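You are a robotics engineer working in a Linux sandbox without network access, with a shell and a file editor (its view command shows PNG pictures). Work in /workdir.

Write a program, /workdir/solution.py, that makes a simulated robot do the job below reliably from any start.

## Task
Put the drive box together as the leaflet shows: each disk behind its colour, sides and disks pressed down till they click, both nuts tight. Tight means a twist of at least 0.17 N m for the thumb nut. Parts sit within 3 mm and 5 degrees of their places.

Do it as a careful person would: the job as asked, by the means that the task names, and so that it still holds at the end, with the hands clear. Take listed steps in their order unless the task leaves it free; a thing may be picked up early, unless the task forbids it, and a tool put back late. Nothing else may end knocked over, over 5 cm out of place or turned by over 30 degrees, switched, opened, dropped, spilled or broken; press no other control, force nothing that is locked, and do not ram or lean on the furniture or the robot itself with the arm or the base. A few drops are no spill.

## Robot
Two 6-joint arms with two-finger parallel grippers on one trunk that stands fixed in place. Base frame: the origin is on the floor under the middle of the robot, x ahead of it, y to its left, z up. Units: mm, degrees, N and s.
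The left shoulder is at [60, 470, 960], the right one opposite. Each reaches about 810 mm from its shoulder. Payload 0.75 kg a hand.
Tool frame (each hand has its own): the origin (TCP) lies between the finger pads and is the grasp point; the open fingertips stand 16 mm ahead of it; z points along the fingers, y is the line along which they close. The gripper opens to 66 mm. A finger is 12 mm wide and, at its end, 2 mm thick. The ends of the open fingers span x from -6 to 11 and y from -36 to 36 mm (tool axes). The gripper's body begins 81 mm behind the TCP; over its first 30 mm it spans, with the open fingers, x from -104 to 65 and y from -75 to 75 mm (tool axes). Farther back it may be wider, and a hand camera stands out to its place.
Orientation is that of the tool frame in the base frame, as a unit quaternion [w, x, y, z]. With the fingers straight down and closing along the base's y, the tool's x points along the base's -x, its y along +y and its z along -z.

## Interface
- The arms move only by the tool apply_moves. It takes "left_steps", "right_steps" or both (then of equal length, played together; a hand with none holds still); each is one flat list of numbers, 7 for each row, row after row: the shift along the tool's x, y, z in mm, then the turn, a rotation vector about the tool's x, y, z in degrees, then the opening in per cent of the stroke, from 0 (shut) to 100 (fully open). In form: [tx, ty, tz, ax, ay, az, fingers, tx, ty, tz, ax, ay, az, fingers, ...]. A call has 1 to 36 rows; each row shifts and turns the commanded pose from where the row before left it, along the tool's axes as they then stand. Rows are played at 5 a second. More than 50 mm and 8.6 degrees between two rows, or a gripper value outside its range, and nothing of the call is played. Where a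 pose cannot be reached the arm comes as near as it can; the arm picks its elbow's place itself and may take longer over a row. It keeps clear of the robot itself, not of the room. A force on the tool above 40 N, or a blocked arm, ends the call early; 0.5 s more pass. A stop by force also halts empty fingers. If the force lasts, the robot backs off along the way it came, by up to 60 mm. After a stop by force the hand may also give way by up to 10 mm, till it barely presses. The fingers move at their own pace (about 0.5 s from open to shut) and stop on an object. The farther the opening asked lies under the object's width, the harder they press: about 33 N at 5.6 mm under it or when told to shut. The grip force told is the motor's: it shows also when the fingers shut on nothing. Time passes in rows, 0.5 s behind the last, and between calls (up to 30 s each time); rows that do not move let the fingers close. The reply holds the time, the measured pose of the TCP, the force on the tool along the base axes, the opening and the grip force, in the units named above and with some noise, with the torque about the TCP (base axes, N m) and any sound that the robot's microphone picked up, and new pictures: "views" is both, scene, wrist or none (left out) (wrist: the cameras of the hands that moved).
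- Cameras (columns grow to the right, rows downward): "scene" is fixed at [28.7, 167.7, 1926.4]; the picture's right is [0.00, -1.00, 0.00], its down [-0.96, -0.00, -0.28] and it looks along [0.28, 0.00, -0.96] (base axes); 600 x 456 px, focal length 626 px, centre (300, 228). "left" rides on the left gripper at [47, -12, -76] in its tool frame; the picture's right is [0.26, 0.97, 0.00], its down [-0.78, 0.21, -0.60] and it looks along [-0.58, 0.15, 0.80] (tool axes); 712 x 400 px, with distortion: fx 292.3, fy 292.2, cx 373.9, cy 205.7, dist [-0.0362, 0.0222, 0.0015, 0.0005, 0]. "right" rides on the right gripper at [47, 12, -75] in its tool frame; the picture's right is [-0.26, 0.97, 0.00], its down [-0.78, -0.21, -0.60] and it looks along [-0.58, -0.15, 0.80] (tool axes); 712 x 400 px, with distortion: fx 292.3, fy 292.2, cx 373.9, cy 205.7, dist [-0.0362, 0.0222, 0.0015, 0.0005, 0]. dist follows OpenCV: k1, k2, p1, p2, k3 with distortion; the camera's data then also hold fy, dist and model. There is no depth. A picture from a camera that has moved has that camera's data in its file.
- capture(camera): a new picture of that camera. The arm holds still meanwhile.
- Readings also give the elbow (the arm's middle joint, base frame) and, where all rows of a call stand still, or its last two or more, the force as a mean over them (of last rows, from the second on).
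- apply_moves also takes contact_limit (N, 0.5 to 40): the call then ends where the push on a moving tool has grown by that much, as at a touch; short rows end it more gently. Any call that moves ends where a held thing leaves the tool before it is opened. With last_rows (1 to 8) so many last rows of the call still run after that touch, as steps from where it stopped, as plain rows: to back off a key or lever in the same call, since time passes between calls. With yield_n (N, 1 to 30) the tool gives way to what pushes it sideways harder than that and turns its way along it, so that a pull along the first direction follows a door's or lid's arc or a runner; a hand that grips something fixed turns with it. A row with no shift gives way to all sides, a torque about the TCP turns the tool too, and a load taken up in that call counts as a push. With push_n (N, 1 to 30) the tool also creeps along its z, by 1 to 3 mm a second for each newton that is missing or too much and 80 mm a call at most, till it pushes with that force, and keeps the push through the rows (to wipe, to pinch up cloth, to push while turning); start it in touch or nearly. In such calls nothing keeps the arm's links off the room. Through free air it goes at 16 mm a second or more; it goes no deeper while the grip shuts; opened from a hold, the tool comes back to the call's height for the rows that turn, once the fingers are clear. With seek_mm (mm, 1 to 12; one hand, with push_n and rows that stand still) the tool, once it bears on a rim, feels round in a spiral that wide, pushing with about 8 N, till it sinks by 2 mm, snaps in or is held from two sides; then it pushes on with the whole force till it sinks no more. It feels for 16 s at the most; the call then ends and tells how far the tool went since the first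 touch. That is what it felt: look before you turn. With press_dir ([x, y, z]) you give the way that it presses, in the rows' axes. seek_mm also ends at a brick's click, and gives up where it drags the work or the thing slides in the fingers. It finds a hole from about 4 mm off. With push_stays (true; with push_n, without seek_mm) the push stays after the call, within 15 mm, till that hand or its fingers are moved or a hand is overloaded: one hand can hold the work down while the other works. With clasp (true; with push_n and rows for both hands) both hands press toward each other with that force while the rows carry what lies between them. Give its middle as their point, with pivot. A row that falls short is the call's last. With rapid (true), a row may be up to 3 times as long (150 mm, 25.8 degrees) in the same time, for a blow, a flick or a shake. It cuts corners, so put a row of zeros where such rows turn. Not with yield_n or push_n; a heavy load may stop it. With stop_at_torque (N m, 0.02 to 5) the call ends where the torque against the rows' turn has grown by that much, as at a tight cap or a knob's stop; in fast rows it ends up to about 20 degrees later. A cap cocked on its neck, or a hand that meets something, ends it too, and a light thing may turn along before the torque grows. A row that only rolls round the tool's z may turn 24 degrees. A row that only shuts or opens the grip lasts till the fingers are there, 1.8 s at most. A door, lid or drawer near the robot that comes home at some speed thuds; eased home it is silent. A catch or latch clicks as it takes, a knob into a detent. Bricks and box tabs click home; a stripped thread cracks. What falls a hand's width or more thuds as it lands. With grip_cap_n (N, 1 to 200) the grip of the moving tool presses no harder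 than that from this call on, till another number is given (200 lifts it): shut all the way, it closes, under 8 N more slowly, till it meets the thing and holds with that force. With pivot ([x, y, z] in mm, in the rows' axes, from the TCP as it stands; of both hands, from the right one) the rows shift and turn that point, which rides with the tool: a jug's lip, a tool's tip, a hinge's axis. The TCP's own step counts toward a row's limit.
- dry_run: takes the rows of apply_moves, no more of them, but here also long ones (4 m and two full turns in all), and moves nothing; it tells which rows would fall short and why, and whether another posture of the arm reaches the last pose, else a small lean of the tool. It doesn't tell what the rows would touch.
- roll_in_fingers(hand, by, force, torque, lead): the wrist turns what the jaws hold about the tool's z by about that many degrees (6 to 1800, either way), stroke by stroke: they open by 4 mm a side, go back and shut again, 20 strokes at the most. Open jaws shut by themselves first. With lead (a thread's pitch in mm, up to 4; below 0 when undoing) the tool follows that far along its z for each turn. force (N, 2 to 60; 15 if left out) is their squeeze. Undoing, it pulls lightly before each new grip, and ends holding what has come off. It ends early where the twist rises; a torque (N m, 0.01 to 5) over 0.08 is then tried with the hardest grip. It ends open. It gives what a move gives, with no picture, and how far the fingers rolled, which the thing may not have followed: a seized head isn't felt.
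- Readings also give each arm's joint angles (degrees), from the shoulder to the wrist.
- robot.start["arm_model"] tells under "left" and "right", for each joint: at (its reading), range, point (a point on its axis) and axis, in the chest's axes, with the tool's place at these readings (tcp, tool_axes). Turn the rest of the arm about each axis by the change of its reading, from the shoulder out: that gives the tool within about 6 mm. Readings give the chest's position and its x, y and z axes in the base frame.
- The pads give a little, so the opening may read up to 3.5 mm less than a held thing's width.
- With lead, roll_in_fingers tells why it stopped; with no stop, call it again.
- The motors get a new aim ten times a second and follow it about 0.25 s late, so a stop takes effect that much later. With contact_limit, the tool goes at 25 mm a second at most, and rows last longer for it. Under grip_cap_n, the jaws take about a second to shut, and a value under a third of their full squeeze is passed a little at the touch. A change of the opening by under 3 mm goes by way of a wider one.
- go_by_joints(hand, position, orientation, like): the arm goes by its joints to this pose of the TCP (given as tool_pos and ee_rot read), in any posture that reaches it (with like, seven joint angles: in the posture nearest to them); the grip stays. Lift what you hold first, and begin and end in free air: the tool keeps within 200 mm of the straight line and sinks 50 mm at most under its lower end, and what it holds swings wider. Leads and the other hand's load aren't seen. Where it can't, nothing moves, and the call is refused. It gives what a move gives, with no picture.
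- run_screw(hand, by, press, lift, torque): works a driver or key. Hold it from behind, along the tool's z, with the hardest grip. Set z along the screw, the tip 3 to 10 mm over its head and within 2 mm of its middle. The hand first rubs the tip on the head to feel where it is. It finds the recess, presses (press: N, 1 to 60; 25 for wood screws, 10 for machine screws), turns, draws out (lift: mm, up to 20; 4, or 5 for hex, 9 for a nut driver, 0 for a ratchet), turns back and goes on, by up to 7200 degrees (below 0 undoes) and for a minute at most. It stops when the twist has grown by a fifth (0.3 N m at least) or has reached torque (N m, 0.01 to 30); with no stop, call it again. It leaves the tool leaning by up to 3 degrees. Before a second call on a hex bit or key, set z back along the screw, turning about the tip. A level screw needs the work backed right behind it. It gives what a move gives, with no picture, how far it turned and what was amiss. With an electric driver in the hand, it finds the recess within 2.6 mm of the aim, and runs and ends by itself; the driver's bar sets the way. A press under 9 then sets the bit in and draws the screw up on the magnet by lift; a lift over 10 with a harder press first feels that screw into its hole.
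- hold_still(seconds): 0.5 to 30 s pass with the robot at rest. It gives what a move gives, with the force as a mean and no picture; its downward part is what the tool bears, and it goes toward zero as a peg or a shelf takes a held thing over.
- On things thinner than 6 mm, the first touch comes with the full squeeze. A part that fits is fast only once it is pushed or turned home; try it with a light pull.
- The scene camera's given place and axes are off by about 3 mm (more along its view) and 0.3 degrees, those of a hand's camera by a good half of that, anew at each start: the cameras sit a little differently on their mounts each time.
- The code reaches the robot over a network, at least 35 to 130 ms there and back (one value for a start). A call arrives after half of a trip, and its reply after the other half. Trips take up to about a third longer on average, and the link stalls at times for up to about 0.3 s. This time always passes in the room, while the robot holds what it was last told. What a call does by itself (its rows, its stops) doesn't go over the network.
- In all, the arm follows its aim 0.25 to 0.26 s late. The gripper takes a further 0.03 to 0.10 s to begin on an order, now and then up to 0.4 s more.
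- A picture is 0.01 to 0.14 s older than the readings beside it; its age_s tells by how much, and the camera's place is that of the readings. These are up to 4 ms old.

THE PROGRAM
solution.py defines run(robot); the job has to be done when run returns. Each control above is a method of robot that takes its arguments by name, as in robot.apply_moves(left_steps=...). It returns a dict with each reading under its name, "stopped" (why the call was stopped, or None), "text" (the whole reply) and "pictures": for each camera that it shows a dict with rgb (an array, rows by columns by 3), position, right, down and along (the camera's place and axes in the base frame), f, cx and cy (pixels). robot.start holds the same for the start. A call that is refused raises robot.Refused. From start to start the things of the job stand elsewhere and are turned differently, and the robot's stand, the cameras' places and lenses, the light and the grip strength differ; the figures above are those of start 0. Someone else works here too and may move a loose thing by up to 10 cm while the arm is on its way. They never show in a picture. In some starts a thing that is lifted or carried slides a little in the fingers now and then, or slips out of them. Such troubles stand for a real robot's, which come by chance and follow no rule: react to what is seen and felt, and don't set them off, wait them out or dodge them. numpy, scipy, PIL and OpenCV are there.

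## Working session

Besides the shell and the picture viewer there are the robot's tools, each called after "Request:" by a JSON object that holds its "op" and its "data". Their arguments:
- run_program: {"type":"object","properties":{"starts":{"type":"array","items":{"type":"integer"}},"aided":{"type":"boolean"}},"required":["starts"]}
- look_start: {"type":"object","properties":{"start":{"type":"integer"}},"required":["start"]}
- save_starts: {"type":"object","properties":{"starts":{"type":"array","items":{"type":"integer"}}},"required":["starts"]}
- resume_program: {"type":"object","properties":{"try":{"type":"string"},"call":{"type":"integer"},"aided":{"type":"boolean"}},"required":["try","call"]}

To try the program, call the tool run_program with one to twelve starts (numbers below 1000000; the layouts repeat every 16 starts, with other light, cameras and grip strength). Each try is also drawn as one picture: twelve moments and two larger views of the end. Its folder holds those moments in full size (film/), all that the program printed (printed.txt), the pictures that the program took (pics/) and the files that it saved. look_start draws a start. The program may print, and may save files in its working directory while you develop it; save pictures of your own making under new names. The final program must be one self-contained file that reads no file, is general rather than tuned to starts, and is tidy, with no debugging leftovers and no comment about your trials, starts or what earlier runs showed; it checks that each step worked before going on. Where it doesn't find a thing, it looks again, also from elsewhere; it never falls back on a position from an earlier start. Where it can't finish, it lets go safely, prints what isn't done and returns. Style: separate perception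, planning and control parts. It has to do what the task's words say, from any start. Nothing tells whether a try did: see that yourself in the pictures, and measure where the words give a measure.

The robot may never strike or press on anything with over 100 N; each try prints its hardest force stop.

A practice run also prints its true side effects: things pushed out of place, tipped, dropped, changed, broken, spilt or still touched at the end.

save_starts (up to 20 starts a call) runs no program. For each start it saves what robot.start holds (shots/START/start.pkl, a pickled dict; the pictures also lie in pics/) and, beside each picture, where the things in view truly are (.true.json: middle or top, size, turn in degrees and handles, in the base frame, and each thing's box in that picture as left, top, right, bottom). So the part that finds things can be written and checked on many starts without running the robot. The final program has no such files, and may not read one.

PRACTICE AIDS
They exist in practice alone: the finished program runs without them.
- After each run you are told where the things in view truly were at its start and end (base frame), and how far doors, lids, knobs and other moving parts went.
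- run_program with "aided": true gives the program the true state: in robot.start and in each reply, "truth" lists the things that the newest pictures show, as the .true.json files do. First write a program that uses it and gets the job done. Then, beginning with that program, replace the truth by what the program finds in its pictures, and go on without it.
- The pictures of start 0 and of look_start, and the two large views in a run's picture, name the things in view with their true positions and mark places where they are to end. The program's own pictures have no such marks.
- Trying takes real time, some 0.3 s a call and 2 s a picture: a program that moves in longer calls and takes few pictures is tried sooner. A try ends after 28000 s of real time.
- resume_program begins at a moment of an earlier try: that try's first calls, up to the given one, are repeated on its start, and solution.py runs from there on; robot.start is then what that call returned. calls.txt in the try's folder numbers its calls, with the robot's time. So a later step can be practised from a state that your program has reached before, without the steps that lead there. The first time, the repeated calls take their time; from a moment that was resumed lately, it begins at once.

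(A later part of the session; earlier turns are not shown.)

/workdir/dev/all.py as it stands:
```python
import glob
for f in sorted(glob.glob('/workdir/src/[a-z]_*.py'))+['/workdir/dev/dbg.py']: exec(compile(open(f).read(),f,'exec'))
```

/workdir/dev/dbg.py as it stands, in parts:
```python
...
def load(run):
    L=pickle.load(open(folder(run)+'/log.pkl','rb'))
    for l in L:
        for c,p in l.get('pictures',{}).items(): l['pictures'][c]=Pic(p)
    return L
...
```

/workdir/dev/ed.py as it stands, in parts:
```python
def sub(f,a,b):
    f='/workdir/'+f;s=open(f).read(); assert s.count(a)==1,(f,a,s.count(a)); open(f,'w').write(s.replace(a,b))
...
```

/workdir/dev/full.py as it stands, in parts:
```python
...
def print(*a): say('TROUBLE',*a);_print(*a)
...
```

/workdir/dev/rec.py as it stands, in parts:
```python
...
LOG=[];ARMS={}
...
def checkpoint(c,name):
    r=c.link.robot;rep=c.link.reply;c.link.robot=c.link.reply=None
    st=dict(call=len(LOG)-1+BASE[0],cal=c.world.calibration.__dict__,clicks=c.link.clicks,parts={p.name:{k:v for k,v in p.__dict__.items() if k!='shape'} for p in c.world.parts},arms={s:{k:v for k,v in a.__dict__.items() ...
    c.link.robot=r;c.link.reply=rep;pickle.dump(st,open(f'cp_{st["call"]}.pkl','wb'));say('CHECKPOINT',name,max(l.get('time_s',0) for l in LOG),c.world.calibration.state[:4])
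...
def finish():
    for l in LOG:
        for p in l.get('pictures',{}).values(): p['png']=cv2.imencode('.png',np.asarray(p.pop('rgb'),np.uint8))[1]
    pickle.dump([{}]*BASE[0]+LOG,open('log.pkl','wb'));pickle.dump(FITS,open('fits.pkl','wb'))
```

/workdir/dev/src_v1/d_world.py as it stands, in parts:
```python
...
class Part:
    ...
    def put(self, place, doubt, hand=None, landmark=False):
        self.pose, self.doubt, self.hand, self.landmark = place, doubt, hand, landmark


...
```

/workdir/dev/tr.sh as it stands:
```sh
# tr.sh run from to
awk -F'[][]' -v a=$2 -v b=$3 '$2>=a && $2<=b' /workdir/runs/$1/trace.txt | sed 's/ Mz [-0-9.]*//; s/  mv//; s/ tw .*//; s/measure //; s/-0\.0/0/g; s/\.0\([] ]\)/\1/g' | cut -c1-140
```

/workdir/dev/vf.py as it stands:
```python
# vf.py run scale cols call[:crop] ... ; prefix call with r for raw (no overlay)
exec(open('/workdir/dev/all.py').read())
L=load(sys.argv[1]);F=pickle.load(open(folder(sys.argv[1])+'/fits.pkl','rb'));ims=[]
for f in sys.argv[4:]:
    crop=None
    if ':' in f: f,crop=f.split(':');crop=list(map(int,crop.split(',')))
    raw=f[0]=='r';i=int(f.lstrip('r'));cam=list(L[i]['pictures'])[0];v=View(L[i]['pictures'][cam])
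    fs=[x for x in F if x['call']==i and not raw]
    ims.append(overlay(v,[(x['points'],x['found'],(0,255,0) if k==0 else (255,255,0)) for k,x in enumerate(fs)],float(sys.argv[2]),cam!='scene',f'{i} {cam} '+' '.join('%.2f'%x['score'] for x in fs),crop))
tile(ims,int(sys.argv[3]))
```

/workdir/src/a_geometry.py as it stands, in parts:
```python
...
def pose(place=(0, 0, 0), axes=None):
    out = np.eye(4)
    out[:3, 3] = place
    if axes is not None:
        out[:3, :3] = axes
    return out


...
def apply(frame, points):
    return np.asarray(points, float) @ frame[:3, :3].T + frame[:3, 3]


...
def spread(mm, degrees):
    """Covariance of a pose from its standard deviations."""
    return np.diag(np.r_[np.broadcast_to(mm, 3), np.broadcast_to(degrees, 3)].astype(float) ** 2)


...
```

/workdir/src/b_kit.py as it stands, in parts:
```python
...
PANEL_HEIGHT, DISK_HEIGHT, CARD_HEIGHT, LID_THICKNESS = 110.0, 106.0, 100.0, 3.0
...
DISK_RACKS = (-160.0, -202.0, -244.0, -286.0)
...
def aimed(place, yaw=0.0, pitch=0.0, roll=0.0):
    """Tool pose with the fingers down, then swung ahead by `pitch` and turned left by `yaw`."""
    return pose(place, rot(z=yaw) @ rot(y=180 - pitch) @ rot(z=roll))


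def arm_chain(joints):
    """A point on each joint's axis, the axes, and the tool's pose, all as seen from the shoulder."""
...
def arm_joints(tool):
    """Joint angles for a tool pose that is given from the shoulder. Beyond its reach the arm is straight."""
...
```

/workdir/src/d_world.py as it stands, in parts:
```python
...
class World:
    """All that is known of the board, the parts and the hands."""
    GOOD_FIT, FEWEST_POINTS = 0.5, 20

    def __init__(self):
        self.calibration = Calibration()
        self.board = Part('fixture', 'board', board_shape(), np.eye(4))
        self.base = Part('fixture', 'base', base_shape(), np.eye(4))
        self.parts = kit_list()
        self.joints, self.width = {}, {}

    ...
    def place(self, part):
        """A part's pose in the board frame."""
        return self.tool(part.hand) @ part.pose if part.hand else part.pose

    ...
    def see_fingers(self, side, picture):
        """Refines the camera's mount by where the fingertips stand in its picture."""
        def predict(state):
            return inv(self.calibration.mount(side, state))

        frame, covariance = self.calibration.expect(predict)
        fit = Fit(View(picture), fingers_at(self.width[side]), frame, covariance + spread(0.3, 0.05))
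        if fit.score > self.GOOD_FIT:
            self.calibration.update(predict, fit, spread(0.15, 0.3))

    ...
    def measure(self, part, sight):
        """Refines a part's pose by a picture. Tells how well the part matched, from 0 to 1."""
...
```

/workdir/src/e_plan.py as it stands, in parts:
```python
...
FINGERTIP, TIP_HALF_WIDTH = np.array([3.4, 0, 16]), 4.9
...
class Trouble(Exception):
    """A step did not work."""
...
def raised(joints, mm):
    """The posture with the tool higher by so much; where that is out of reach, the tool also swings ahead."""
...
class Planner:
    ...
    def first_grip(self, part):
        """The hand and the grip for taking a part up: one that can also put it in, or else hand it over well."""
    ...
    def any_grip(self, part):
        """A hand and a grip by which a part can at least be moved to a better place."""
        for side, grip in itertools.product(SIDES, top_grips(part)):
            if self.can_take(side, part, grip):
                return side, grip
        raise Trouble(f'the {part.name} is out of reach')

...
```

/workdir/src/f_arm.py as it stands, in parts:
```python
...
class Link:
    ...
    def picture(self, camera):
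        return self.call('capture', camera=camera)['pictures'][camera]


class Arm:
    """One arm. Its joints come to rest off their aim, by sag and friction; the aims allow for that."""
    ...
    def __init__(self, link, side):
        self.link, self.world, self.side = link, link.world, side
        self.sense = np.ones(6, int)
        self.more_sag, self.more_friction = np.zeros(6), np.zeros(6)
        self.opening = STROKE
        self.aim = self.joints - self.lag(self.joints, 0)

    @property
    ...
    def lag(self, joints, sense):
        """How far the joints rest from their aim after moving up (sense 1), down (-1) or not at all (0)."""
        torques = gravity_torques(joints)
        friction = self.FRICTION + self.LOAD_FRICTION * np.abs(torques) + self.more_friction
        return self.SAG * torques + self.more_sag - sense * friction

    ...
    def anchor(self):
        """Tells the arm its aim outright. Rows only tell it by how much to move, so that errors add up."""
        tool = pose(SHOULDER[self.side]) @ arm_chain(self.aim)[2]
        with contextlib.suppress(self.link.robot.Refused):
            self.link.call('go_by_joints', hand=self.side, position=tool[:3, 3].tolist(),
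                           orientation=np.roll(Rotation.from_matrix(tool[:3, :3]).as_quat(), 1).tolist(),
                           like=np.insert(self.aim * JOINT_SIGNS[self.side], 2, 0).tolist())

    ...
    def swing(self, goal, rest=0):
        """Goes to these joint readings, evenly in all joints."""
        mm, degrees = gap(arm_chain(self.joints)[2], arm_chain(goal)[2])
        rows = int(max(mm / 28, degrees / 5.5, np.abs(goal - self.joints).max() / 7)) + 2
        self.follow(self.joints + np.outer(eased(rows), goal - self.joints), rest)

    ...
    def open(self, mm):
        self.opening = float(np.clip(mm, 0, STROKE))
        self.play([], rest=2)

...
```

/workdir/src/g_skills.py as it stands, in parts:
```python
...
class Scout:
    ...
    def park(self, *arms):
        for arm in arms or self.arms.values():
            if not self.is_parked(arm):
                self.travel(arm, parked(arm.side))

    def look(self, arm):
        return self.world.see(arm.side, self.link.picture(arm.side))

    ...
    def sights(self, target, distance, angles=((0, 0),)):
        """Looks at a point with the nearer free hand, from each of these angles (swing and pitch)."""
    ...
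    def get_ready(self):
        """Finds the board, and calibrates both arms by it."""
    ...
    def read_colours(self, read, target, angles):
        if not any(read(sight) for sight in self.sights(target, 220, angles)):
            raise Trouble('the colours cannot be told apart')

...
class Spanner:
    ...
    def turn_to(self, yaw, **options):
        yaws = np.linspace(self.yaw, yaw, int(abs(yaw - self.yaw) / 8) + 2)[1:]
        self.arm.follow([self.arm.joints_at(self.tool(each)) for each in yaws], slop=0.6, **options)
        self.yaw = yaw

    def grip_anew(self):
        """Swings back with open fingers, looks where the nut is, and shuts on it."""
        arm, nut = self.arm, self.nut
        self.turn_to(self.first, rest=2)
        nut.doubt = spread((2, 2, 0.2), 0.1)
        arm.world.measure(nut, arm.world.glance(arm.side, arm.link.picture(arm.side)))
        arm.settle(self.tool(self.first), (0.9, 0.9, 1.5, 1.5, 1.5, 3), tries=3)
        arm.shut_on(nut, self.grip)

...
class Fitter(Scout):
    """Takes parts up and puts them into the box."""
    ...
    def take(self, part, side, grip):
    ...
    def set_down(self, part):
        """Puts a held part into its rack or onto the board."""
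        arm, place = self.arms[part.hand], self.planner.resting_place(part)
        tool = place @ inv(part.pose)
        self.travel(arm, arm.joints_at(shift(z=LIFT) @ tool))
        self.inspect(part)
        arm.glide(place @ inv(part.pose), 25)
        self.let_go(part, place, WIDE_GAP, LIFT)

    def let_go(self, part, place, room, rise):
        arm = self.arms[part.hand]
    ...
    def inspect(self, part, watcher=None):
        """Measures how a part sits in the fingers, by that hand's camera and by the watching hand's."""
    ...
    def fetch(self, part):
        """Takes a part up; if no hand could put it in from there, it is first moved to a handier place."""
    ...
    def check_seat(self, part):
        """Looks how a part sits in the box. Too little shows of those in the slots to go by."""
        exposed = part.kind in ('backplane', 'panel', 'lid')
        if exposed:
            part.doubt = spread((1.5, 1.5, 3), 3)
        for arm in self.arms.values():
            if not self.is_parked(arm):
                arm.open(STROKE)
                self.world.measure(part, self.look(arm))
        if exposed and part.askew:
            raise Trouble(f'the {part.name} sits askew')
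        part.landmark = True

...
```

```bash
cd /workdir; grep -h "NOTE" runs/022*/trace.txt | cut -c1-100 | head; grep -n "TROUBLE\|CHECKPOINT red" runs/022_start116/trace.txt | cut -c1-50; sh dev/tr.sh 022_start116 172 200 | grep -v "see \| tip"
```

```text
[858] NOTE anchor [0.1 0.0 0.4 -0.3 -0.0 1.3]
[897] NOTE anchor [0.1 0.0 -0.1 -1.3 -0.0 1.6]
[670] NOTE anchor [0.0 -0.0 0.2 -0.1 -0.2 1.2]
[852] NOTE anchor [0.1 -0.1 0.1 -0.5 0.3 1.3]
[570] NOTE anchor [0.0 -0.0 -0.0 -0.0 -0.0 1.6]
[692] NOTE anchor [0.0 -0.1 0.2 -0.3 0.0 1.4]
[713] NOTE anchor [0.0 -0.1 0.1 -0.0 -0.1 1.2]
[638] NOTE anchor [0.0 0.5 -1.3 0.0 0.6 0.0]
[227] NOTE anchor [0.0 0.6 -1.3 -0.0 0.7 0.1]
[667] NOTE anchor [0.0 -0.0 -0.2 0.1 0.7 1.3]
186:[174] CHECKPOINT red disk in 313.9 [471.5  124
204:[190] TROUBLE yellow disk try 1: the left hand
213:[196] TROUBLE yellow disk try 2: the left hand
222:[202] TROUBLE yellow disk try 3: the left hand
231:[208] TROUBLE yellow disk try 4: the left hand
240:[214] TROUBLE yellow disk try 5: the left hand
241:[214] TROUBLE Stopped: the yellow disk could n
242:[214] TROUBLE Not done: yellow disk green disk
[172] red disk l 172 0.56 208 step [0 0 -0.1 0.1 0.2 0.1] off [0 0 -0.1 0.1 0.2 0.1] ([-0.2 0.1 0.3] 0)
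[174] red disk r 174 0.96 61 step [-0.1 0 0.2 0 0 0] off [-0.1 0 0.1 0.1 0.2 0.1] ([-0.1 0.1 0.1] 0)
[174] CHECKPOINT red disk in 313.9 [471.5  124.14 752.    02]
[178] yellow disk r 178 0.79 161 step [-0.1 0 0.1 0 -0.1 0] off [79.9 -188 -16.7 0 -0.1 0] ([0.2 0 -0.1] 0)
[184] r [79.9 -189.6 31.3 -0.3 -0.3 -0.1] w 9 F [3 2 -5]
[185] r [84.2 -214.9 156.8 4.4 -5.5 -6.4] w 9 F [5 7 -4]
[186] r [-189.1 -223.4 160.6 -18.7 26.2 67.9] w 9 F [4 8 0]
[189] yellow disk r 189 0.63 104 step [-0.1 -0.5 0 -0.2 -0.2 -0.2] off [-189.5 -224.1 161.2 -18.8 25.9 67.9] ([-0.3 1 0.2] 30)
[190] yellow disk l 190 0.48 174 step [0 0 0 0 0 0] off [-189.5 -224.1 161.2 -18.8 25.9 67.9] ([-0.3 1 0.2] 30)
[192] r [-189.6 -224.2 161.5 -18.8 25.9 67.8] w 9 F [3 7 0]
[193] r [-190.2 -222.8 160 -18.6 26.3 68] w 9 F [-4 -6 -4]
[195] yellow disk r 195 0.51 103 step [-2.7 0.3 0.4 -0.1 0.3 -0.4] off [-191.3 -224.4 161.8 -18.9 26.4 67.7] ([1.3 3 -1.2] 30)
[196] yellow disk l 196 0.48 181 step [0 0 0 0 0 0] off [-191.3 -224.5 161.8 -18.9 26.4 67.7] ([1.2 3.1 -1.2] 30)
[198] r [-191.1 -224.2 162 -18.9 26.4 67.7] w 9 F [-4 -6 -3]
[199] r [-190.5 -222.5 162.5 -18.3 26.3 68.4] w 9 F [0 0 -1]
```

```bash
cd /workdir && python3 dev/vf.py 022_start116 2.2 2 189:170,0,570,330 190:170,30,570,360; python3 - <<'E'
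import glob,re,collections,numpy as np
S=collections.defaultdict(list)
for f in glob.glob('/workdir/runs/022*/trace.txt'):
    for l in open(f):
        m=re.match(r'\[\d+\] measure (.*) ([lr]) \d+ ([\d.]+) (\d+) step \[(.*?)\] off \[(.*?)\] \(\[(.*?)\]',l)
        if m:
            off=np.array(m[6].split(),float);e=np.linalg.norm(np.array(m[7].split(),float))
            ph='seat' if abs(off[:3]).max()<6 and off[2]<3 else 'hover' if abs(off[:2]).max()<40 and off[2]>0 else 'meet' if off[2]>100 else 'rack'
            S[(m[1].split()[-1],ph,m[2])].append((float(m[3]),e))
for k in sorted(S):
    a=np.array(S[k])
    if k[0]!='nut' and k[1]!='seat': print(*k,len(a),'score',np.percentile(a[:,0],(0,10,50)).round(2),'err',np.percentile(a[:,1],(50,90,100)).round(1))
E
```

```text
backplane hover l 26 score [0.62 0.63 0.66] err [0.6 0.8 0.9]
backplane hover r 26 score [0.63 0.66 0.74] err [0.6 0.8 1. ]
backplane rack l 12 score [0.73 0.75 0.78] err [0.3 0.4 0.4]
controller hover l 22 score [0.51 0.62 0.66] err [0.6 1.  1.4]
controller hover r 22 score [0.65 0.72 0.78] err [0.6 0.8 0.9]
controller rack l 11 score [0.64 0.7  0.82] err [1.3 2.  2.3]
disk hover l 90 score [0.51 0.61 0.73] err [0.6 1.  1.2]
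disk hover r 90 score [0.76 0.81 0.88] err [0.6 1.  1.4]
disk meet l 64 score [0.45 0.57 0.75] err [1.  2.8 3.5]
disk meet r 64 score [0.51 0.62 0.77] err [0.9 1.6 3.5]
disk rack l 8 score [0.66 0.67 0.8 ] err [0.2 0.2 0.2]
disk rack r 41 score [0.75 0.77 0.85] err [0.2 0.5 2.7]
fan hover l 22 score [0.53 0.55 0.69] err [1.2 1.7 1.8]
fan hover r 22 score [0.74 0.81 0.88] err [1.  1.4 1.6]
fan meet l 19 score [0.64 0.65 0.74] err [2.2 2.8 3.2]
fan meet r 19 score [0.88 0.91 0.95] err [2.7 4.  4.2]
fan rack l 1 score [0.8 0.8 0.8] err [1.5 1.5 1.5]
fan rack r 10 score [0.89 0.92 0.96] err [1.1 1.4 2.1]
filter hover l 22 score [0.55 0.59 0.68] err [0.5 0.8 1.2]
filter hover r 22 score [0.89 0.91 0.93] err [0.5 0.8 1.2]
filter meet l 8 score [0.74 0.74 0.84] err [1.6 2.8 3.3]
filter meet r 8 score [0.78 0.82 0.88] err [1.  3.1 3.2]
filter rack l 3 score [0.77 0.78 0.82] err [1.3 1.3 1.3]
filter rack r 8 score [0.81 0.82 0.88] err [0.5 0.9 1.4]
lid hover l 20 score [0.6  0.65 0.7 ] err [0.5 1.2 1.4]
lid hover r 20 score [0.66 0.68 0.76] err [0.6 1.  1.2]
lid rack l 33 score [0.28 0.34 0.74] err [ 1.3 54.6 82.2]
panel hover l 49 score [0.74 0.77 0.84] err [0.6 0.9 3.7]
panel hover r 49 score [0.68 0.78 0.86] err [0.8 1.2 3.5]
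panel rack l 28 score [0.77 0.79 0.84] err [1.1 1.7 1.7]
```

View /workdir/pics/a.png

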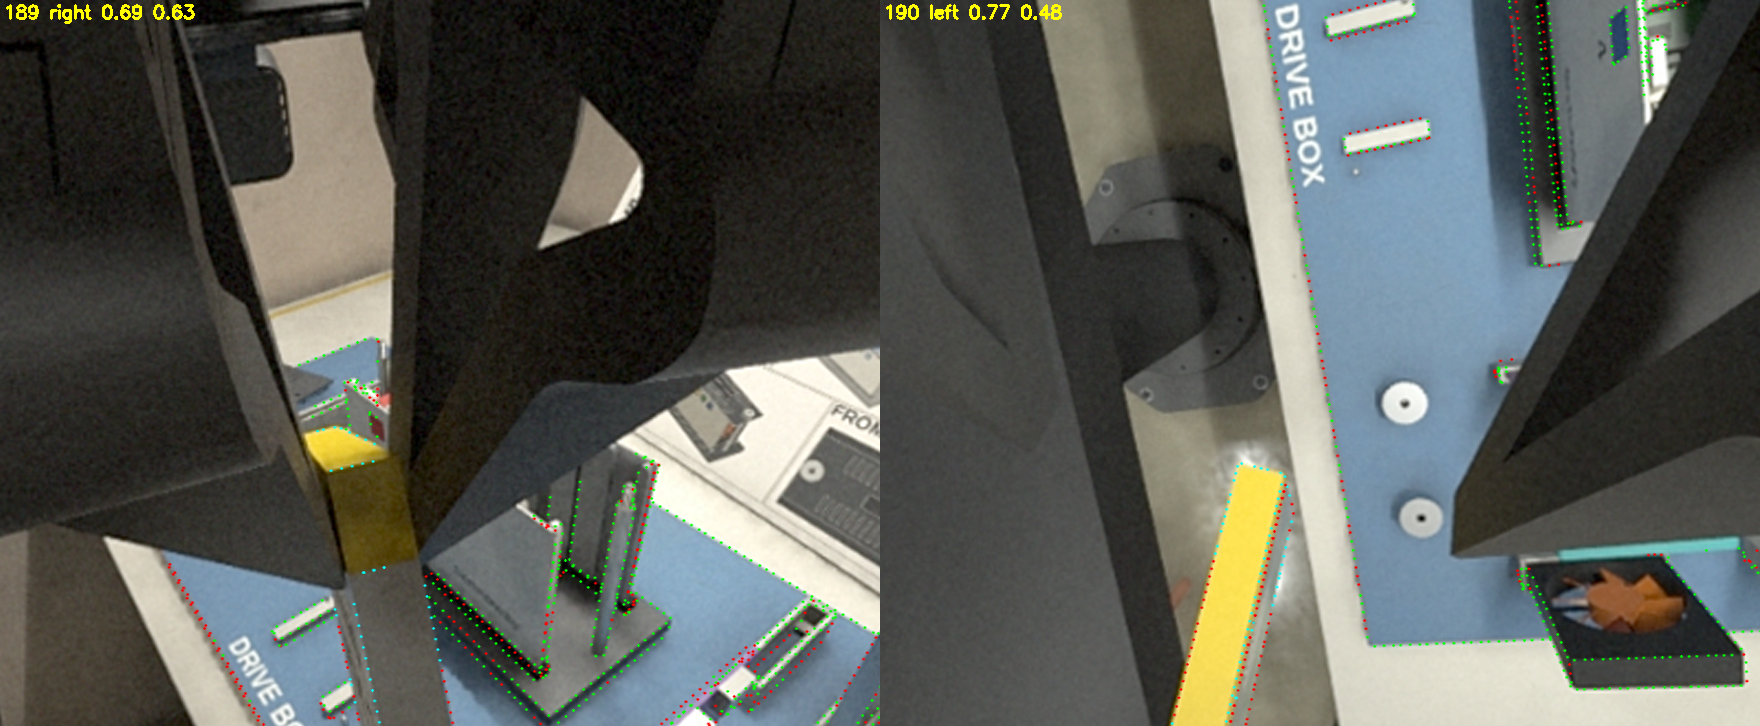

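```bash
cd /workdir && for s in 101 110 112; do n=$(grep "fingers missed" runs/022_start$s/trace.txt | sed 's/^\[\([0-9]*\).*/\1/'); echo == $s; sh dev/tr.sh 022_start$s $((n-9)) $((n-1)); done; n=$(grep "askew" runs/022_start111/trace.txt | sed 's/^\[\([0-9]*\).*/\1/');  sh dev/tr.sh 022_start111 $((n-3)) $((n+12)) | grep panel
```

```text
== 101
[844] l tip [-4.5 -106.2 133] w 23.1 F [-17 9 -2]
[845] l tip [-4.7 -106.7 132.9] w 23.1 F [-18 10 -3]
[846] l tip [2.1 -102 132.1] w 38.1 F [8 -5 1]
[847] l tip [1.4 -104.5 151] w 38.1 F [-9 14 0]
[848] right nut l 848 0.96 88 step [0.1 0.1 0 0 0 0] off [-1.3 -4.8 0.6 0 0 0] ([2.5 2.6 -1.1] 0)
[849] l tip [0.9 -103.2 147.4] w 38.1 F [-3 3 0]
[850] l tip [1.4 -102.9 148.3] w 38.1 F [-5 7 0]
[851] l tip [1.9 -102.7 148.4] w 38.1 F [-8 12 -2]
[852] l tip [2.1 -103.1 149.1] w 0 F [-7 13 0]
== 110
[746] l tip [-0.4 -99.6 136.2] w 21.4 F [-5 6 0]
[747] l tip [-4.1 -103.2 135.6] w 21.4 F [-14 11 8]
[748] l tip [-2 -103.4 129.6] w 37.8 F [8 -7 9]
[749] l tip [-1.6 -101.6 135] w 38.4 F [-8 12 -2]
[750] right nut l 750 0.96 100 step [-0.2 -0.5 0 0 0 0] off [-2 -3.4 3.3 0 0 0] ([3.6 0.8 -0.9] 0)
[751] l tip [-0.8 -102.3 141.2] w 38.4 F [-10 13 -2]
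[752] l tip [-1.1 -101.5 133.2] w 38.4 F [-10 12 -1]
[753] l tip [0.6 -102.5 149.3] w 38.4 F [-3 4 -1]
[754] l tip [0.9 -102.8 150.8] w 0 F [5 -6 2]
== 112
[678] l tip [5.2 -100.7 134.3] w 21.2 F [8 -8 -5]
[679] l tip [4.6 -100.6 134.6] w 38.2 F [5 -5 -1]
[680] l tip [4.7 -107.4 144.3] w 38.2 F [5 -4 1]
[681] l tip [4.6 -107.3 144.2] w 38.2 F [4 -4 2]
[682] right nut l 682 0.97 88 step [0.1 0.1 0 0 0 0] off [0.4 -0.5 0 0 0 0] ([0.1 0.7 -0.6] 0)
[683] l tip [2.3 -104.9 143.7] w 38.2 F [-3 3 0]
[684] l tip [2.2 -104.8 143.6] w 38.2 F [0 1 0]
[685] l tip [2.2 -104.8 143.5] w 38.2 F [0 -1 2]
[686] l tip [2.5 -104.3 143.3] w 0 F [1 -1 2]
[124] front panel l 124 0.91 462 step [7.7 -0.4 0.2 0 -4 0] off [7.7 -0.4 0.2 0 -4 0] ([-3.7 0.3 -0.2] 0)
[126] front panel r 126 0.7 260 step [-0.2 0.3 0.2 0 0 0] off [7.4 -0.1 0.3 0 -4 0] ([-3.5 0.1 -0.3] 0)
[126] TROUBLE front panel try 1: the front panel sits askew
[135] front panel l 135 0.95 340 step [-0.1 0 0.3 0.1 0.1 0.1] off [-0.1 0 0.3 0.1 0.1 0.1] ([0.1 0.1 -0.3] 0)
[137] front panel l 137 0.95 342 step [-0.1 0 0 0 0 0] off [-0.2 0 0.3 0.1 0.2 0.1] ([0.2 0.1 -0.3] 0)
[137] CHECKPOINT front panel in 233.5 [467.23 127.34 752.07   0.45]
```

```bash
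cd /workdir && cat > dev/aim.py <<'E'
exec(open('/workdir/dev/all.py').read())
L=load(sys.argv[1]);A=Arm.__new__(Arm);A.more_sag=A.more_friction=0
for i in range(int(sys.argv[2]),int(sys.argv[3])+1):
    l=L[i]
    if 'aim' in l:
        P=lambda q:arm_chain(q)[2][:3,3];s=l['side']
        print(i,l['q'].round().astype(int).tolist(),l['sense'].astype(int)[1:3],'aim-q',(P(l['aim'])-P(l['q'])).round().astype(int),'err',(P(l['q']-A.lag(l['q'],l['sense']))-P(l['aim'])).round().astype(int),l[s+'_width'],apply(l['tool'],FINGERTIP)[2].round(1))
    elif l['call']!='capture': print(i,l['call'],l.get('stopped'))
E
python3 dev/aim.py 022_start110 738 755 | sed 's/, / /g';python3 dev/aim.py 022_start112 675 686| sed 's/, / /g';python3 dev/aim.py 022_start101 843 851| sed 's/, / /g'
```

```text
738 [-52 54 36 15 85 -72] [ 1 -1] aim-q [ 1 -3 11] err [ 0  0 -1] 38.4 135.2
740 [-52 54 35 15 86 -72] [ 1 -1] aim-q [ 1 -3 11] err [ 1  1 -1] 21.4 135.3
741 [-39 55 34 -23 87 72] [ 1 -1] aim-q [6 2 0] err [-3 -4 10] 21.4 135.0
742 [-39 56 33 -23 87 72] [ 1 -1] aim-q [4 2 5] err [-2 -4  5] 38.1 129.8
743 [-52 54 35 15 86 -72] [ 1 -1] aim-q [ 1 -1 11] err [ 0 -1 -1] 38.4 135.3
745 [-52 54 35 15 86 -72] [0 0] aim-q [ 3  0 16] err [ 0 -1  2] 38.4 136.1
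746 [-52 54 34 15 86 -72] [0 0] aim-q [ 2 -1 16] err [0 0 2] 21.4 136.2
747 [-40 55 33 -23 88 72] [ 1 -1] aim-q [ 6  3 -1] err [-4 -5 11] 21.4 135.6
748 [-39 56 32 -23 87 72] [ 1 -1] aim-q [4 3 5] err [-2 -5  5] 37.8 129.6
749 [-52 54 35 15 85 -72] [ 1 -1] aim-q [ 2 -1 11] err [ 0 -1 -1] 38.4 135.0
751 [-52 55 33 15 87 -72] [0 0] aim-q [ 2  2 11] err [ 1 -2  8] 38.4 141.2
752 [-52 56 31 15 88 -72] [1 0] aim-q [ 2  1 10] err [ 0 -2 -2] 38.4 133.2
753 [-52 56 29 15 90 -72] [-1  0] aim-q [ 1  1 13] err [ 1 -2 15] 38.4 149.3
754 [-52 56 28 15 90 -71] [-1  0] aim-q [ 1  1 12] err [ 2 -2 17] 0.0 150.8
755 [-52 56 28 15 90 -71] [-1  0] aim-q [ 1  1 14] err [ 1 -2 14] 38.1 148.3
675 [-44 32 74 1 74 132] [0 1] aim-q [-4  2  3] err [ 6 -3  8] 21.2 134.3
676 [-44 32 74 0 73 135] [0 0] aim-q [-2  0  6] err [ 4 -2  7] 21.2 134.3
677 [-44 32 74 0 73 138] [0 0] aim-q [-2  0  6] err [ 4 -2  7] 21.2 134.3
678 [-44 32 74 0 73 141] [0 0] aim-q [-2  0  6] err [ 4 -2  7] 21.2 134.3
679 [-44 32 74 0 74 142] [0 0] aim-q [-2  0  6] err [ 4 -2  7] 38.2 134.6
680 apply_moves None
681 [-44 31 73 0 74 -139] [ 1 -1] aim-q [0 0 0] err [ 3 -3  7] 38.2 144.2
683 [-44 31 73 0 75 -139] [1 0] aim-q [ 0  0 -2] err [ 1 -1  8] 38.2 143.7
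684 [-44 31 73 0 75 -139] [1 0] aim-q [ 0  0 -3] err [ 1 -1  9] 38.2 143.6
685 [-44 31 73 0 75 -139] [1 0] aim-q [ 0  0 -5] err [ 2 -1 10] 38.2 143.5
686 [-44 32 73 1 75 -139] [1 0] aim-q [ 0  0 -4] err [ 2 -1 10] 0.0 143.3
843 [-33 54 43 -40 70 72] [ 1 -1] aim-q [7 4 1] err [-4 -6 10] 23.1 133.0
844 [-33 56 39 -40 74 74] [ 1 -1] aim-q [7 5 1] err [-4 -6 10] 23.1 133.0
845 [-33 59 32 -40 79 74] [ 1 -1] aim-q [7 6 1] err [-5 -7 10] 23.1 132.9
846 [-32 60 32 -40 78 75] [ 1 -1] aim-q [0 1 2] err [ 2 -2  9] 38.1 132.1
847 [-55 57 33 37 78 -80] [ 1 -1] aim-q [ 0 -1 -3] err [ 2 -1 15] 38.1 151.0
849 [-55 59 30 37 80 -80] [1 0] aim-q [ 1  1 -3] err [ 1 -1 12] 38.1 147.4
850 [-55 60 28 37 81 -80] [1 0] aim-q [-1  0 -3] err [ 2  0 12] 38.1 148.3
851 [-55 61 25 37 83 -79] [1 0] aim-q [-1 -1 -4] err [ 2  0 13] 38.1 148.4
```

```bash
cd /workdir && grep -h -A1 "STOPPED.*held thing" runs/022*/trace.txt runs/018*/trace.txt | grep " mv" | cut -c1-70; cat > t14.py <<'E'
exec(open('dev/all.py').read())
for d in sorted(glob.glob('runs/022*')):
    if 'held thing' not in open(d+'/trace.txt').read(): continue
    L=load(d[5:])
    for i,l in enumerate(L):
        if 'held' in str(l.get('stopped')):
            nm=[x for x in open(d+'/trace.txt') if x.startswith(f'[{i}] TROUBLE')][0].split()[2]
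            f=lambda r:next(((j,t['centre'],t['yaw'],t['tilt']) for j in r for t in L[j].get('truth',[]) if nm in t['name']),None)
            print(d[5:],i,nm,round(l['time_s']-L[i-1]['time_s'],1),f(range(i,0,-1)),f(range(i,len(L))))
print([(i,list(l['pictures'])[0][0]) for i,l in enumerate(L) if i>490 and l.get('pictures')])
E
python3 t14.py; ls runs/022_start133/film
```

```text
[77]  mv l [-43.2 154.6 35.0 0.1 0.3 90.1] w 0.0 F [-1 1 -1] Mz 0.01 t
[153]  mv r [80.3 -297.3 31.9 0.3 -0.3 -0.4] w 0.0 F [2 3 1] Mz -0.16 
[505]  mv l [-30.1 303.1 -70.0 0.6 -0.6 94.7] w 0.0 F [2 -1 1] Mz -0.0
[79]  mv l [-42.2 154.0 31.7 -0.1 0.2 90.1] w 0.0 F [1 0 1] Mz 0.0 tw 
[500]  mv r [-37.6 -204.0 171.1 -0.2 -2.0 -0.2] w 0.0 F [0 1 2] Mz 0.1
[256]  mv r [80.5 -178.9 31.9 0.2 0.0 -0.2] w 0.0 F [0 2 2] Mz -0.15 t
022_start115 77 rear 2.8 (77, [465.0, 278.0, 807.0], 0.0, 0) (77, [465.0, 278.0, 807.0], 0.0, 0)
022_start119 153 red 2.6 (153, [549.0, -119.0, 805.0], -90.0, 0) (153, [549.0, -119.0, 805.0], -90.0, 0)
022_start119 505 lid 3.2 (505, [439.0, 429.0, 762.0], 5.0, 0) (505, [439.0, 429.0, 762.0], 5.0, 0)
022_start120 79 rear 2.4 (79, [515.0, 328.0, 807.0], 0.0, 1) (79, [515.0, 328.0, 807.0], 0.0, 1)
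022_start133 500 fan 3.4 (500, [434.0, -118.0, 775.0], 162.0, 90) (500, [434.0, -118.0, 775.0], 162.0, 90)
[(491, 'r'), (495, 'r')]
00_0s.png
01_37s.png
02_72s.png
03_96s.png
04_136s.png
05_192s.png
06_272s.png
07_383s.png
08_531s.png
09_622s.png
10_728s.png
11_853s.png
```

```bash
cd /workdir && sh dev/tr.sh 022_start133 495 503 | cut -c1-100; python3 -c "
import cv2;im=cv2.imread('runs/022_start133/film.png');print(im.shape);cv2.imwrite('pics/a.png',im[int(im.shape[0]*.55):])"
```

```text
[495] see right 0.87 [-0.2 0 -0.1]
[495] fan r 495 0.96 133 step [-0.8 0.2 -1.3 0.1 -1 -0.4] off [-40.8 -209.8 -23.3 0.1 -1 -0.4] ([1.6
[496] r tip [-89.4 -286.3 73.4] w 28.9 F [-1 -4 4]
[497] r tip [-62.7 -285 70.1] w 28.9 F [-3 -2 4]
[498] r tip [-62.5 -284.9 69.8] w 14 F [-2 -2 3]
[499] r [-40.7 -211.4 25 -0.3 -0.9 -0.4] w 14 F [2 4 -7]
[500] STOPPED stopped in row 8 (right hand): the held thing left the tool; the commanded pose is now
[500] r [-37.6 -204 171.1 -0.2 -2 -0.2] w 0 F [0 1 2]
[500] TROUBLE fan try 1: the right arm was stopped: stopped in row 8 (right hand): the held thing le
[501] l tip [2.9 78.4 171.4] w 65.6 F [7 -3 2]
[502] r [-37.6 -204.6 169.7 -0.5 -1.9 -0.3] w 0 F [0 1 2]
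[502] TROUBLE fan try 2: the fan is nowhere that it could be taken from
[503] l tip [2.8 78.5 171.2] w 65.6 F [5 -3 3]
(1000, 1280, 3)
```

View /workdir/pics/a.png

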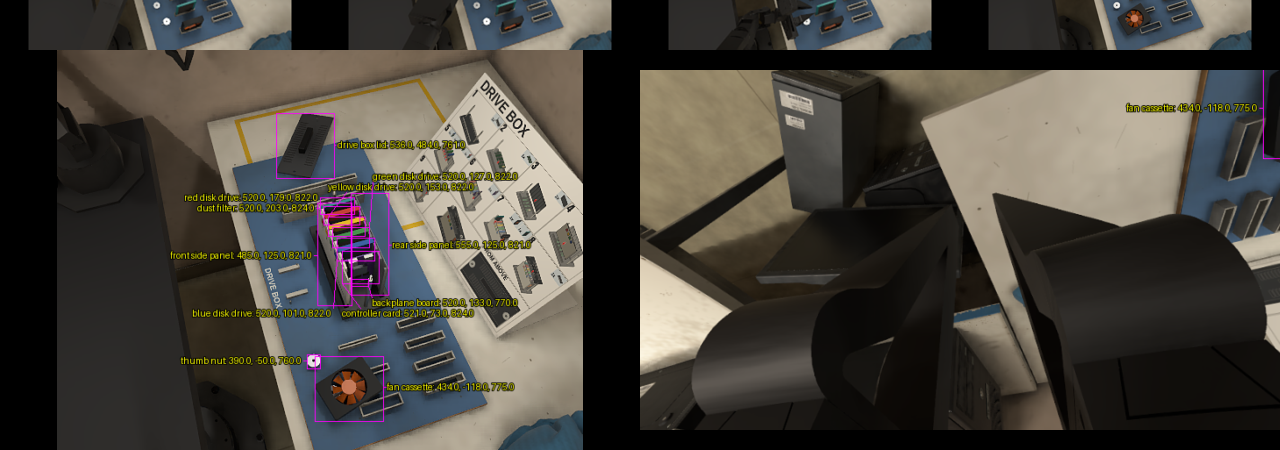

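```bash
cd /workdir && cat > /tmp/e.py <<'E'
exec(open('dev/ed.py').read())
f='src/f_arm.py';g='src/g_skills.py'
sub(f,'''                self.aim = self.joints
''','''                self.aim = self.joints - self.lag(self.joints, 0)
''')
sub(g,'''        self.turn_to(self.first, rest=2)
''','''        self.turn_to(self.first, rest=2)
        arm.anchor()
''')
sub(g,"exposed = part.kind in ('backplane', 'panel', 'lid')","exposed = part.kind in ('backplane', 'lid')")
sub(g,'''"""Looks how a part sits in the box. Too little shows of those in the slots to go by."""''','''"""Looks how a part sits in the box. Only the flat parts show well enough to be judged by it."""''')
sub(g,'''        self.inspect(part)
        part.doubt = part.doubt + spread(1.5, 0.7)
        if self.world.measure(part, self.look(taker)) < World.GOOD_FIT:
            raise Trouble(f'the {taker.side} hand does not see the {part.name}')
''','''        score = self.inspect(part)
        part.doubt = part.doubt + spread(1.5, 0.7)
        if max(score, self.world.measure(part, self.look(taker))) < World.FAIR_FIT:
            raise Trouble(f'neither hand sees the {part.name}')
''')
d='src/d_world.py'
sub(d,'GOOD_FIT, FEWEST_POINTS = 0.5, 20','GOOD_FIT, FAIR_FIT, FEWEST_POINTS = 0.5, 0.42, 20')
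sub(d,'''        if fit.score > self.GOOD_FIT:
            step, part.doubt''','''        if fit.score > (self.FAIR_FIT if part.hand else self.GOOD_FIT):
            step, part.doubt''')
E
python3 /tmp/e.py; python3 dev/aim.py 022_start115 75 80;python3 dev/aim.py 022_start119 504 509; cat > dev/e12.py <<'E'

def let_fall(c,p,rng,more=None):
    a=c.arms[p.hand];more=rng.choice([5,40,90]) if more is None else more
    a.swing(raised(a.joints,more)+rng.normal(size=6)*(.25,0,0,1,1,1))
    a.opening=a.width+12;a.swing(raised(a.joints,60),rest=2);p.put(c.world.place(p),p.doubt)
def discard(c,p):
    a=c.arms[p.hand];a.swing(raised(a.joints,120))
    a.swing(arm_joints(aimed((450,150,0),0,30) if a.side=='left' else aimed((520,40,20),0,50)));a.open(66);p.put(None,p.doubt)
def run(robot):
    LOG.append(dict(robot.start));rng=np.random.default_rng(int(abs(robot.start['pictures']['scene']['position'][0])*10))
    try:
        c=Fitter(robot);W=c.world;c.get_ready()
        c.read_colours(W.read_disks, (80, np.mean(DISK_RACKS), DISK_HEIGHT), ((0, 10), (30, 25), (-20, 0)))
        order=[W.parts[i] for i in [*(3+rng.permutation(4)),7,8,9]];k=rng.choice([0,2,3,4,5,6,6,5,4])
        def sample(p):
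            let_fall(c,p,rng,5 if p.kind=='nut' and rng.random()<.7 else None);t=p.pose[:3,3]*(1,1,0)+(0,0,15);p.put(None,p.doubt)
            S=list(c.sights(t,220 if p.kind=='nut' else 300,((0,5),(45,35),(-35,35))));checkpoint(c,f'FELL {p.name} {[s.view.call for s in S]}')
        nut=W.parts[11];c.fetch(nut);sample(nut)
        for p in order[:k]: c.take(p,*(c.planner.first_grip(p) or c.planner.any_grip(p)));discard(c,p)
        p=order[k];c.take(p,*(c.planner.first_grip(p) or c.planner.any_grip(p)));sample(p)
        p=W.parts[rng.choice([0,0,1,2,10])];c.fetch(p);sample(p)
    except Exception as e: traceback.print_exc(limit=-2)
    finally:
        try: c.park();c.link.picture('left')
        except Exception: pass
        finish()
E
sh dev/mk.sh e12
```

```text
75 [-25, 24, 96, -2, 59, -25] [1 1] aim-q [ 1 -1  2] err [0 0 1] 21.1 91.7
76 [-25, 24, 96, -2, 59, -25] [1 1] aim-q [ 1 -1  3] err [0 0 0] 6.3 91.3
77 apply_moves stopped in row 11 (left hand): the held thing left the tool; the commanded pose is now the measured one
78 [-25, 20, 93, -2, 67, -25] [-1 -1] aim-q [0 0 0] err [ 5 -2 18] 0.0 140.5
79 [-25, 16, 87, -2, 75, -25] [-1 -1] aim-q [ 1  0 11] err [ 2 -1  6] 0.0 195.9
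80 [62, 32, 75, -11, 43, 18] [-1  1] aim-q [ 0  3 18] err [ 0 -1  7] 65.9 156.5
504 [-7, 27, 113, 2, 39, -14] [1 1] aim-q [2 0 2] err [0 0 0] 15.6 5.2
505 apply_moves stopped in row 11 (left hand): the held thing left the tool; the commanded pose is now the measured one
506 [-7, 19, 112, 1, 48, -14] [-1 -1] aim-q [0 0 0] err [ 8 -1 14] 0.0 58.9
507 [-7, 13, 109, 1, 57, -14] [-1 -1] aim-q [5 0 8] err [ 1 -1  6] 0.0 116.1
508 [0, -21, 117, 0, 84, 0] [-1  1] aim-q [1 0 4] err [-2  0  0] 65.9 261.3
509 [14, -20, 115, 0, 84, 14] [-1  1] aim-q [-1 -1  0] err [0 1 5] 0.0 267.9
```

```bash
cd /workdir && ls && ls src dev && wc -l src/*.py && cat dev/mk.sh && cat dev/e12.py
```

```text
__pycache__
dev
pics
runs
shots
solution.py
src
start0
t1.py
t10.py
t11.py
t12.py
t13.py
t14.py
t15.py
t2.py
t3.py
t4.py
t5.py
t6.py
t7.py
t8.py
t9.py
dev:
P.pkl
aim.py
all.py
ba.py
cams005.pkl
dbg.py
e1.py
e10.py
e11.py
e12.py
e2.py
e3.py
e4.py
e5.py
e6.py
e7.py
e8.py
e9.py
ed.py
ent.py
exlib.py
full.py
kin.py
lag.pkl
mask.pkl
mk.sh
mock.py
moved.py
nut.py
pmodel.py
rec.py
src_v1
src_v2
sum.py
tr.sh
tune.py
v.py
vf.py
vl.py

src:
a_geometry.py
b_kit.py
c_vision.py
d_world.py
e_plan.py
f_arm.py
g_skills.py
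h_job.py
   145 src/a_geometry.py
   267 src/b_kit.py
   246 src/c_vision.py
   345 src/d_world.py
   335 src/e_plan.py
   173 src/f_arm.py
   475 src/g_skills.py
    60 src/h_job.py
  2046 total
cd /workdir; cat src/[a-z]_*.py dev/rec.py dev/$1.py > solution.py; python3 -m py_compile solution.py

def let_fall(c,p,rng,more=None):
    a=c.arms[p.hand];more=rng.choice([5,40,90]) if more is None else more
    a.swing(raised(a.joints,more)+rng.normal(size=6)*(.25,0,0,1,1,1))
    a.opening=a.width+12;a.swing(raised(a.joints,60),rest=2);p.put(c.world.place(p),p.doubt)
def discard(c,p):
    a=c.arms[p.hand];a.swing(raised(a.joints,120))
    a.swing(arm_joints(aimed((450,150,0),0,30) if a.side=='left' else aimed((520,40,20),0,50)));a.open(66);p.put(None,p.doubt)
def run(robot):
    LOG.append(dict(robot.start));rng=np.random.default_rng(int(abs(robot.start['pictures']['scene']['position'][0])*10))
    try:
        c=Fitter(robot);W=c.world;c.get_ready()
        c.read_colours(W.read_disks, (80, np.mean(DISK_RACKS), DISK_HEIGHT), ((0, 10), (30, 25), (-20, 0)))
        order=[W.parts[i] for i in [*(3+rng.permutation(4)),7,8,9]];k=rng.choice([0,2,3,4,5,6,6,5,4])
        def sample(p):
            let_fall(c,p,rng,5 if p.kind=='nut' and rng.random()<.7 else None);t=p.pose[:3,3]*(1,1,0)+(0,0,15);p.put(None,p.doubt)
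            S=list(c.sights(t,220 if p.kind=='nut' else 300,((0,5),(45,35),(-35,35))));checkpoint(c,f'FELL {p.name} {[s.view.call for s in S]}')
        nut=W.parts[11];c.fetch(nut);sample(nut)
        for p in order[:k]: c.take(p,*(c.planner.first_grip(p) or c.planner.any_grip(p)));discard(c,p)
        p=order[k];c.take(p,*(c.planner.first_grip(p) or c.planner.any_grip(p)));sample(p)
        p=W.parts[rng.choice([0,0,1,2,10])];c.fetch(p);sample(p)
    except Exception as e: traceback.print_exc(limit=-2)
    finally:
        try: c.park();c.link.picture('left')
        except Exception: pass
        finish()
```

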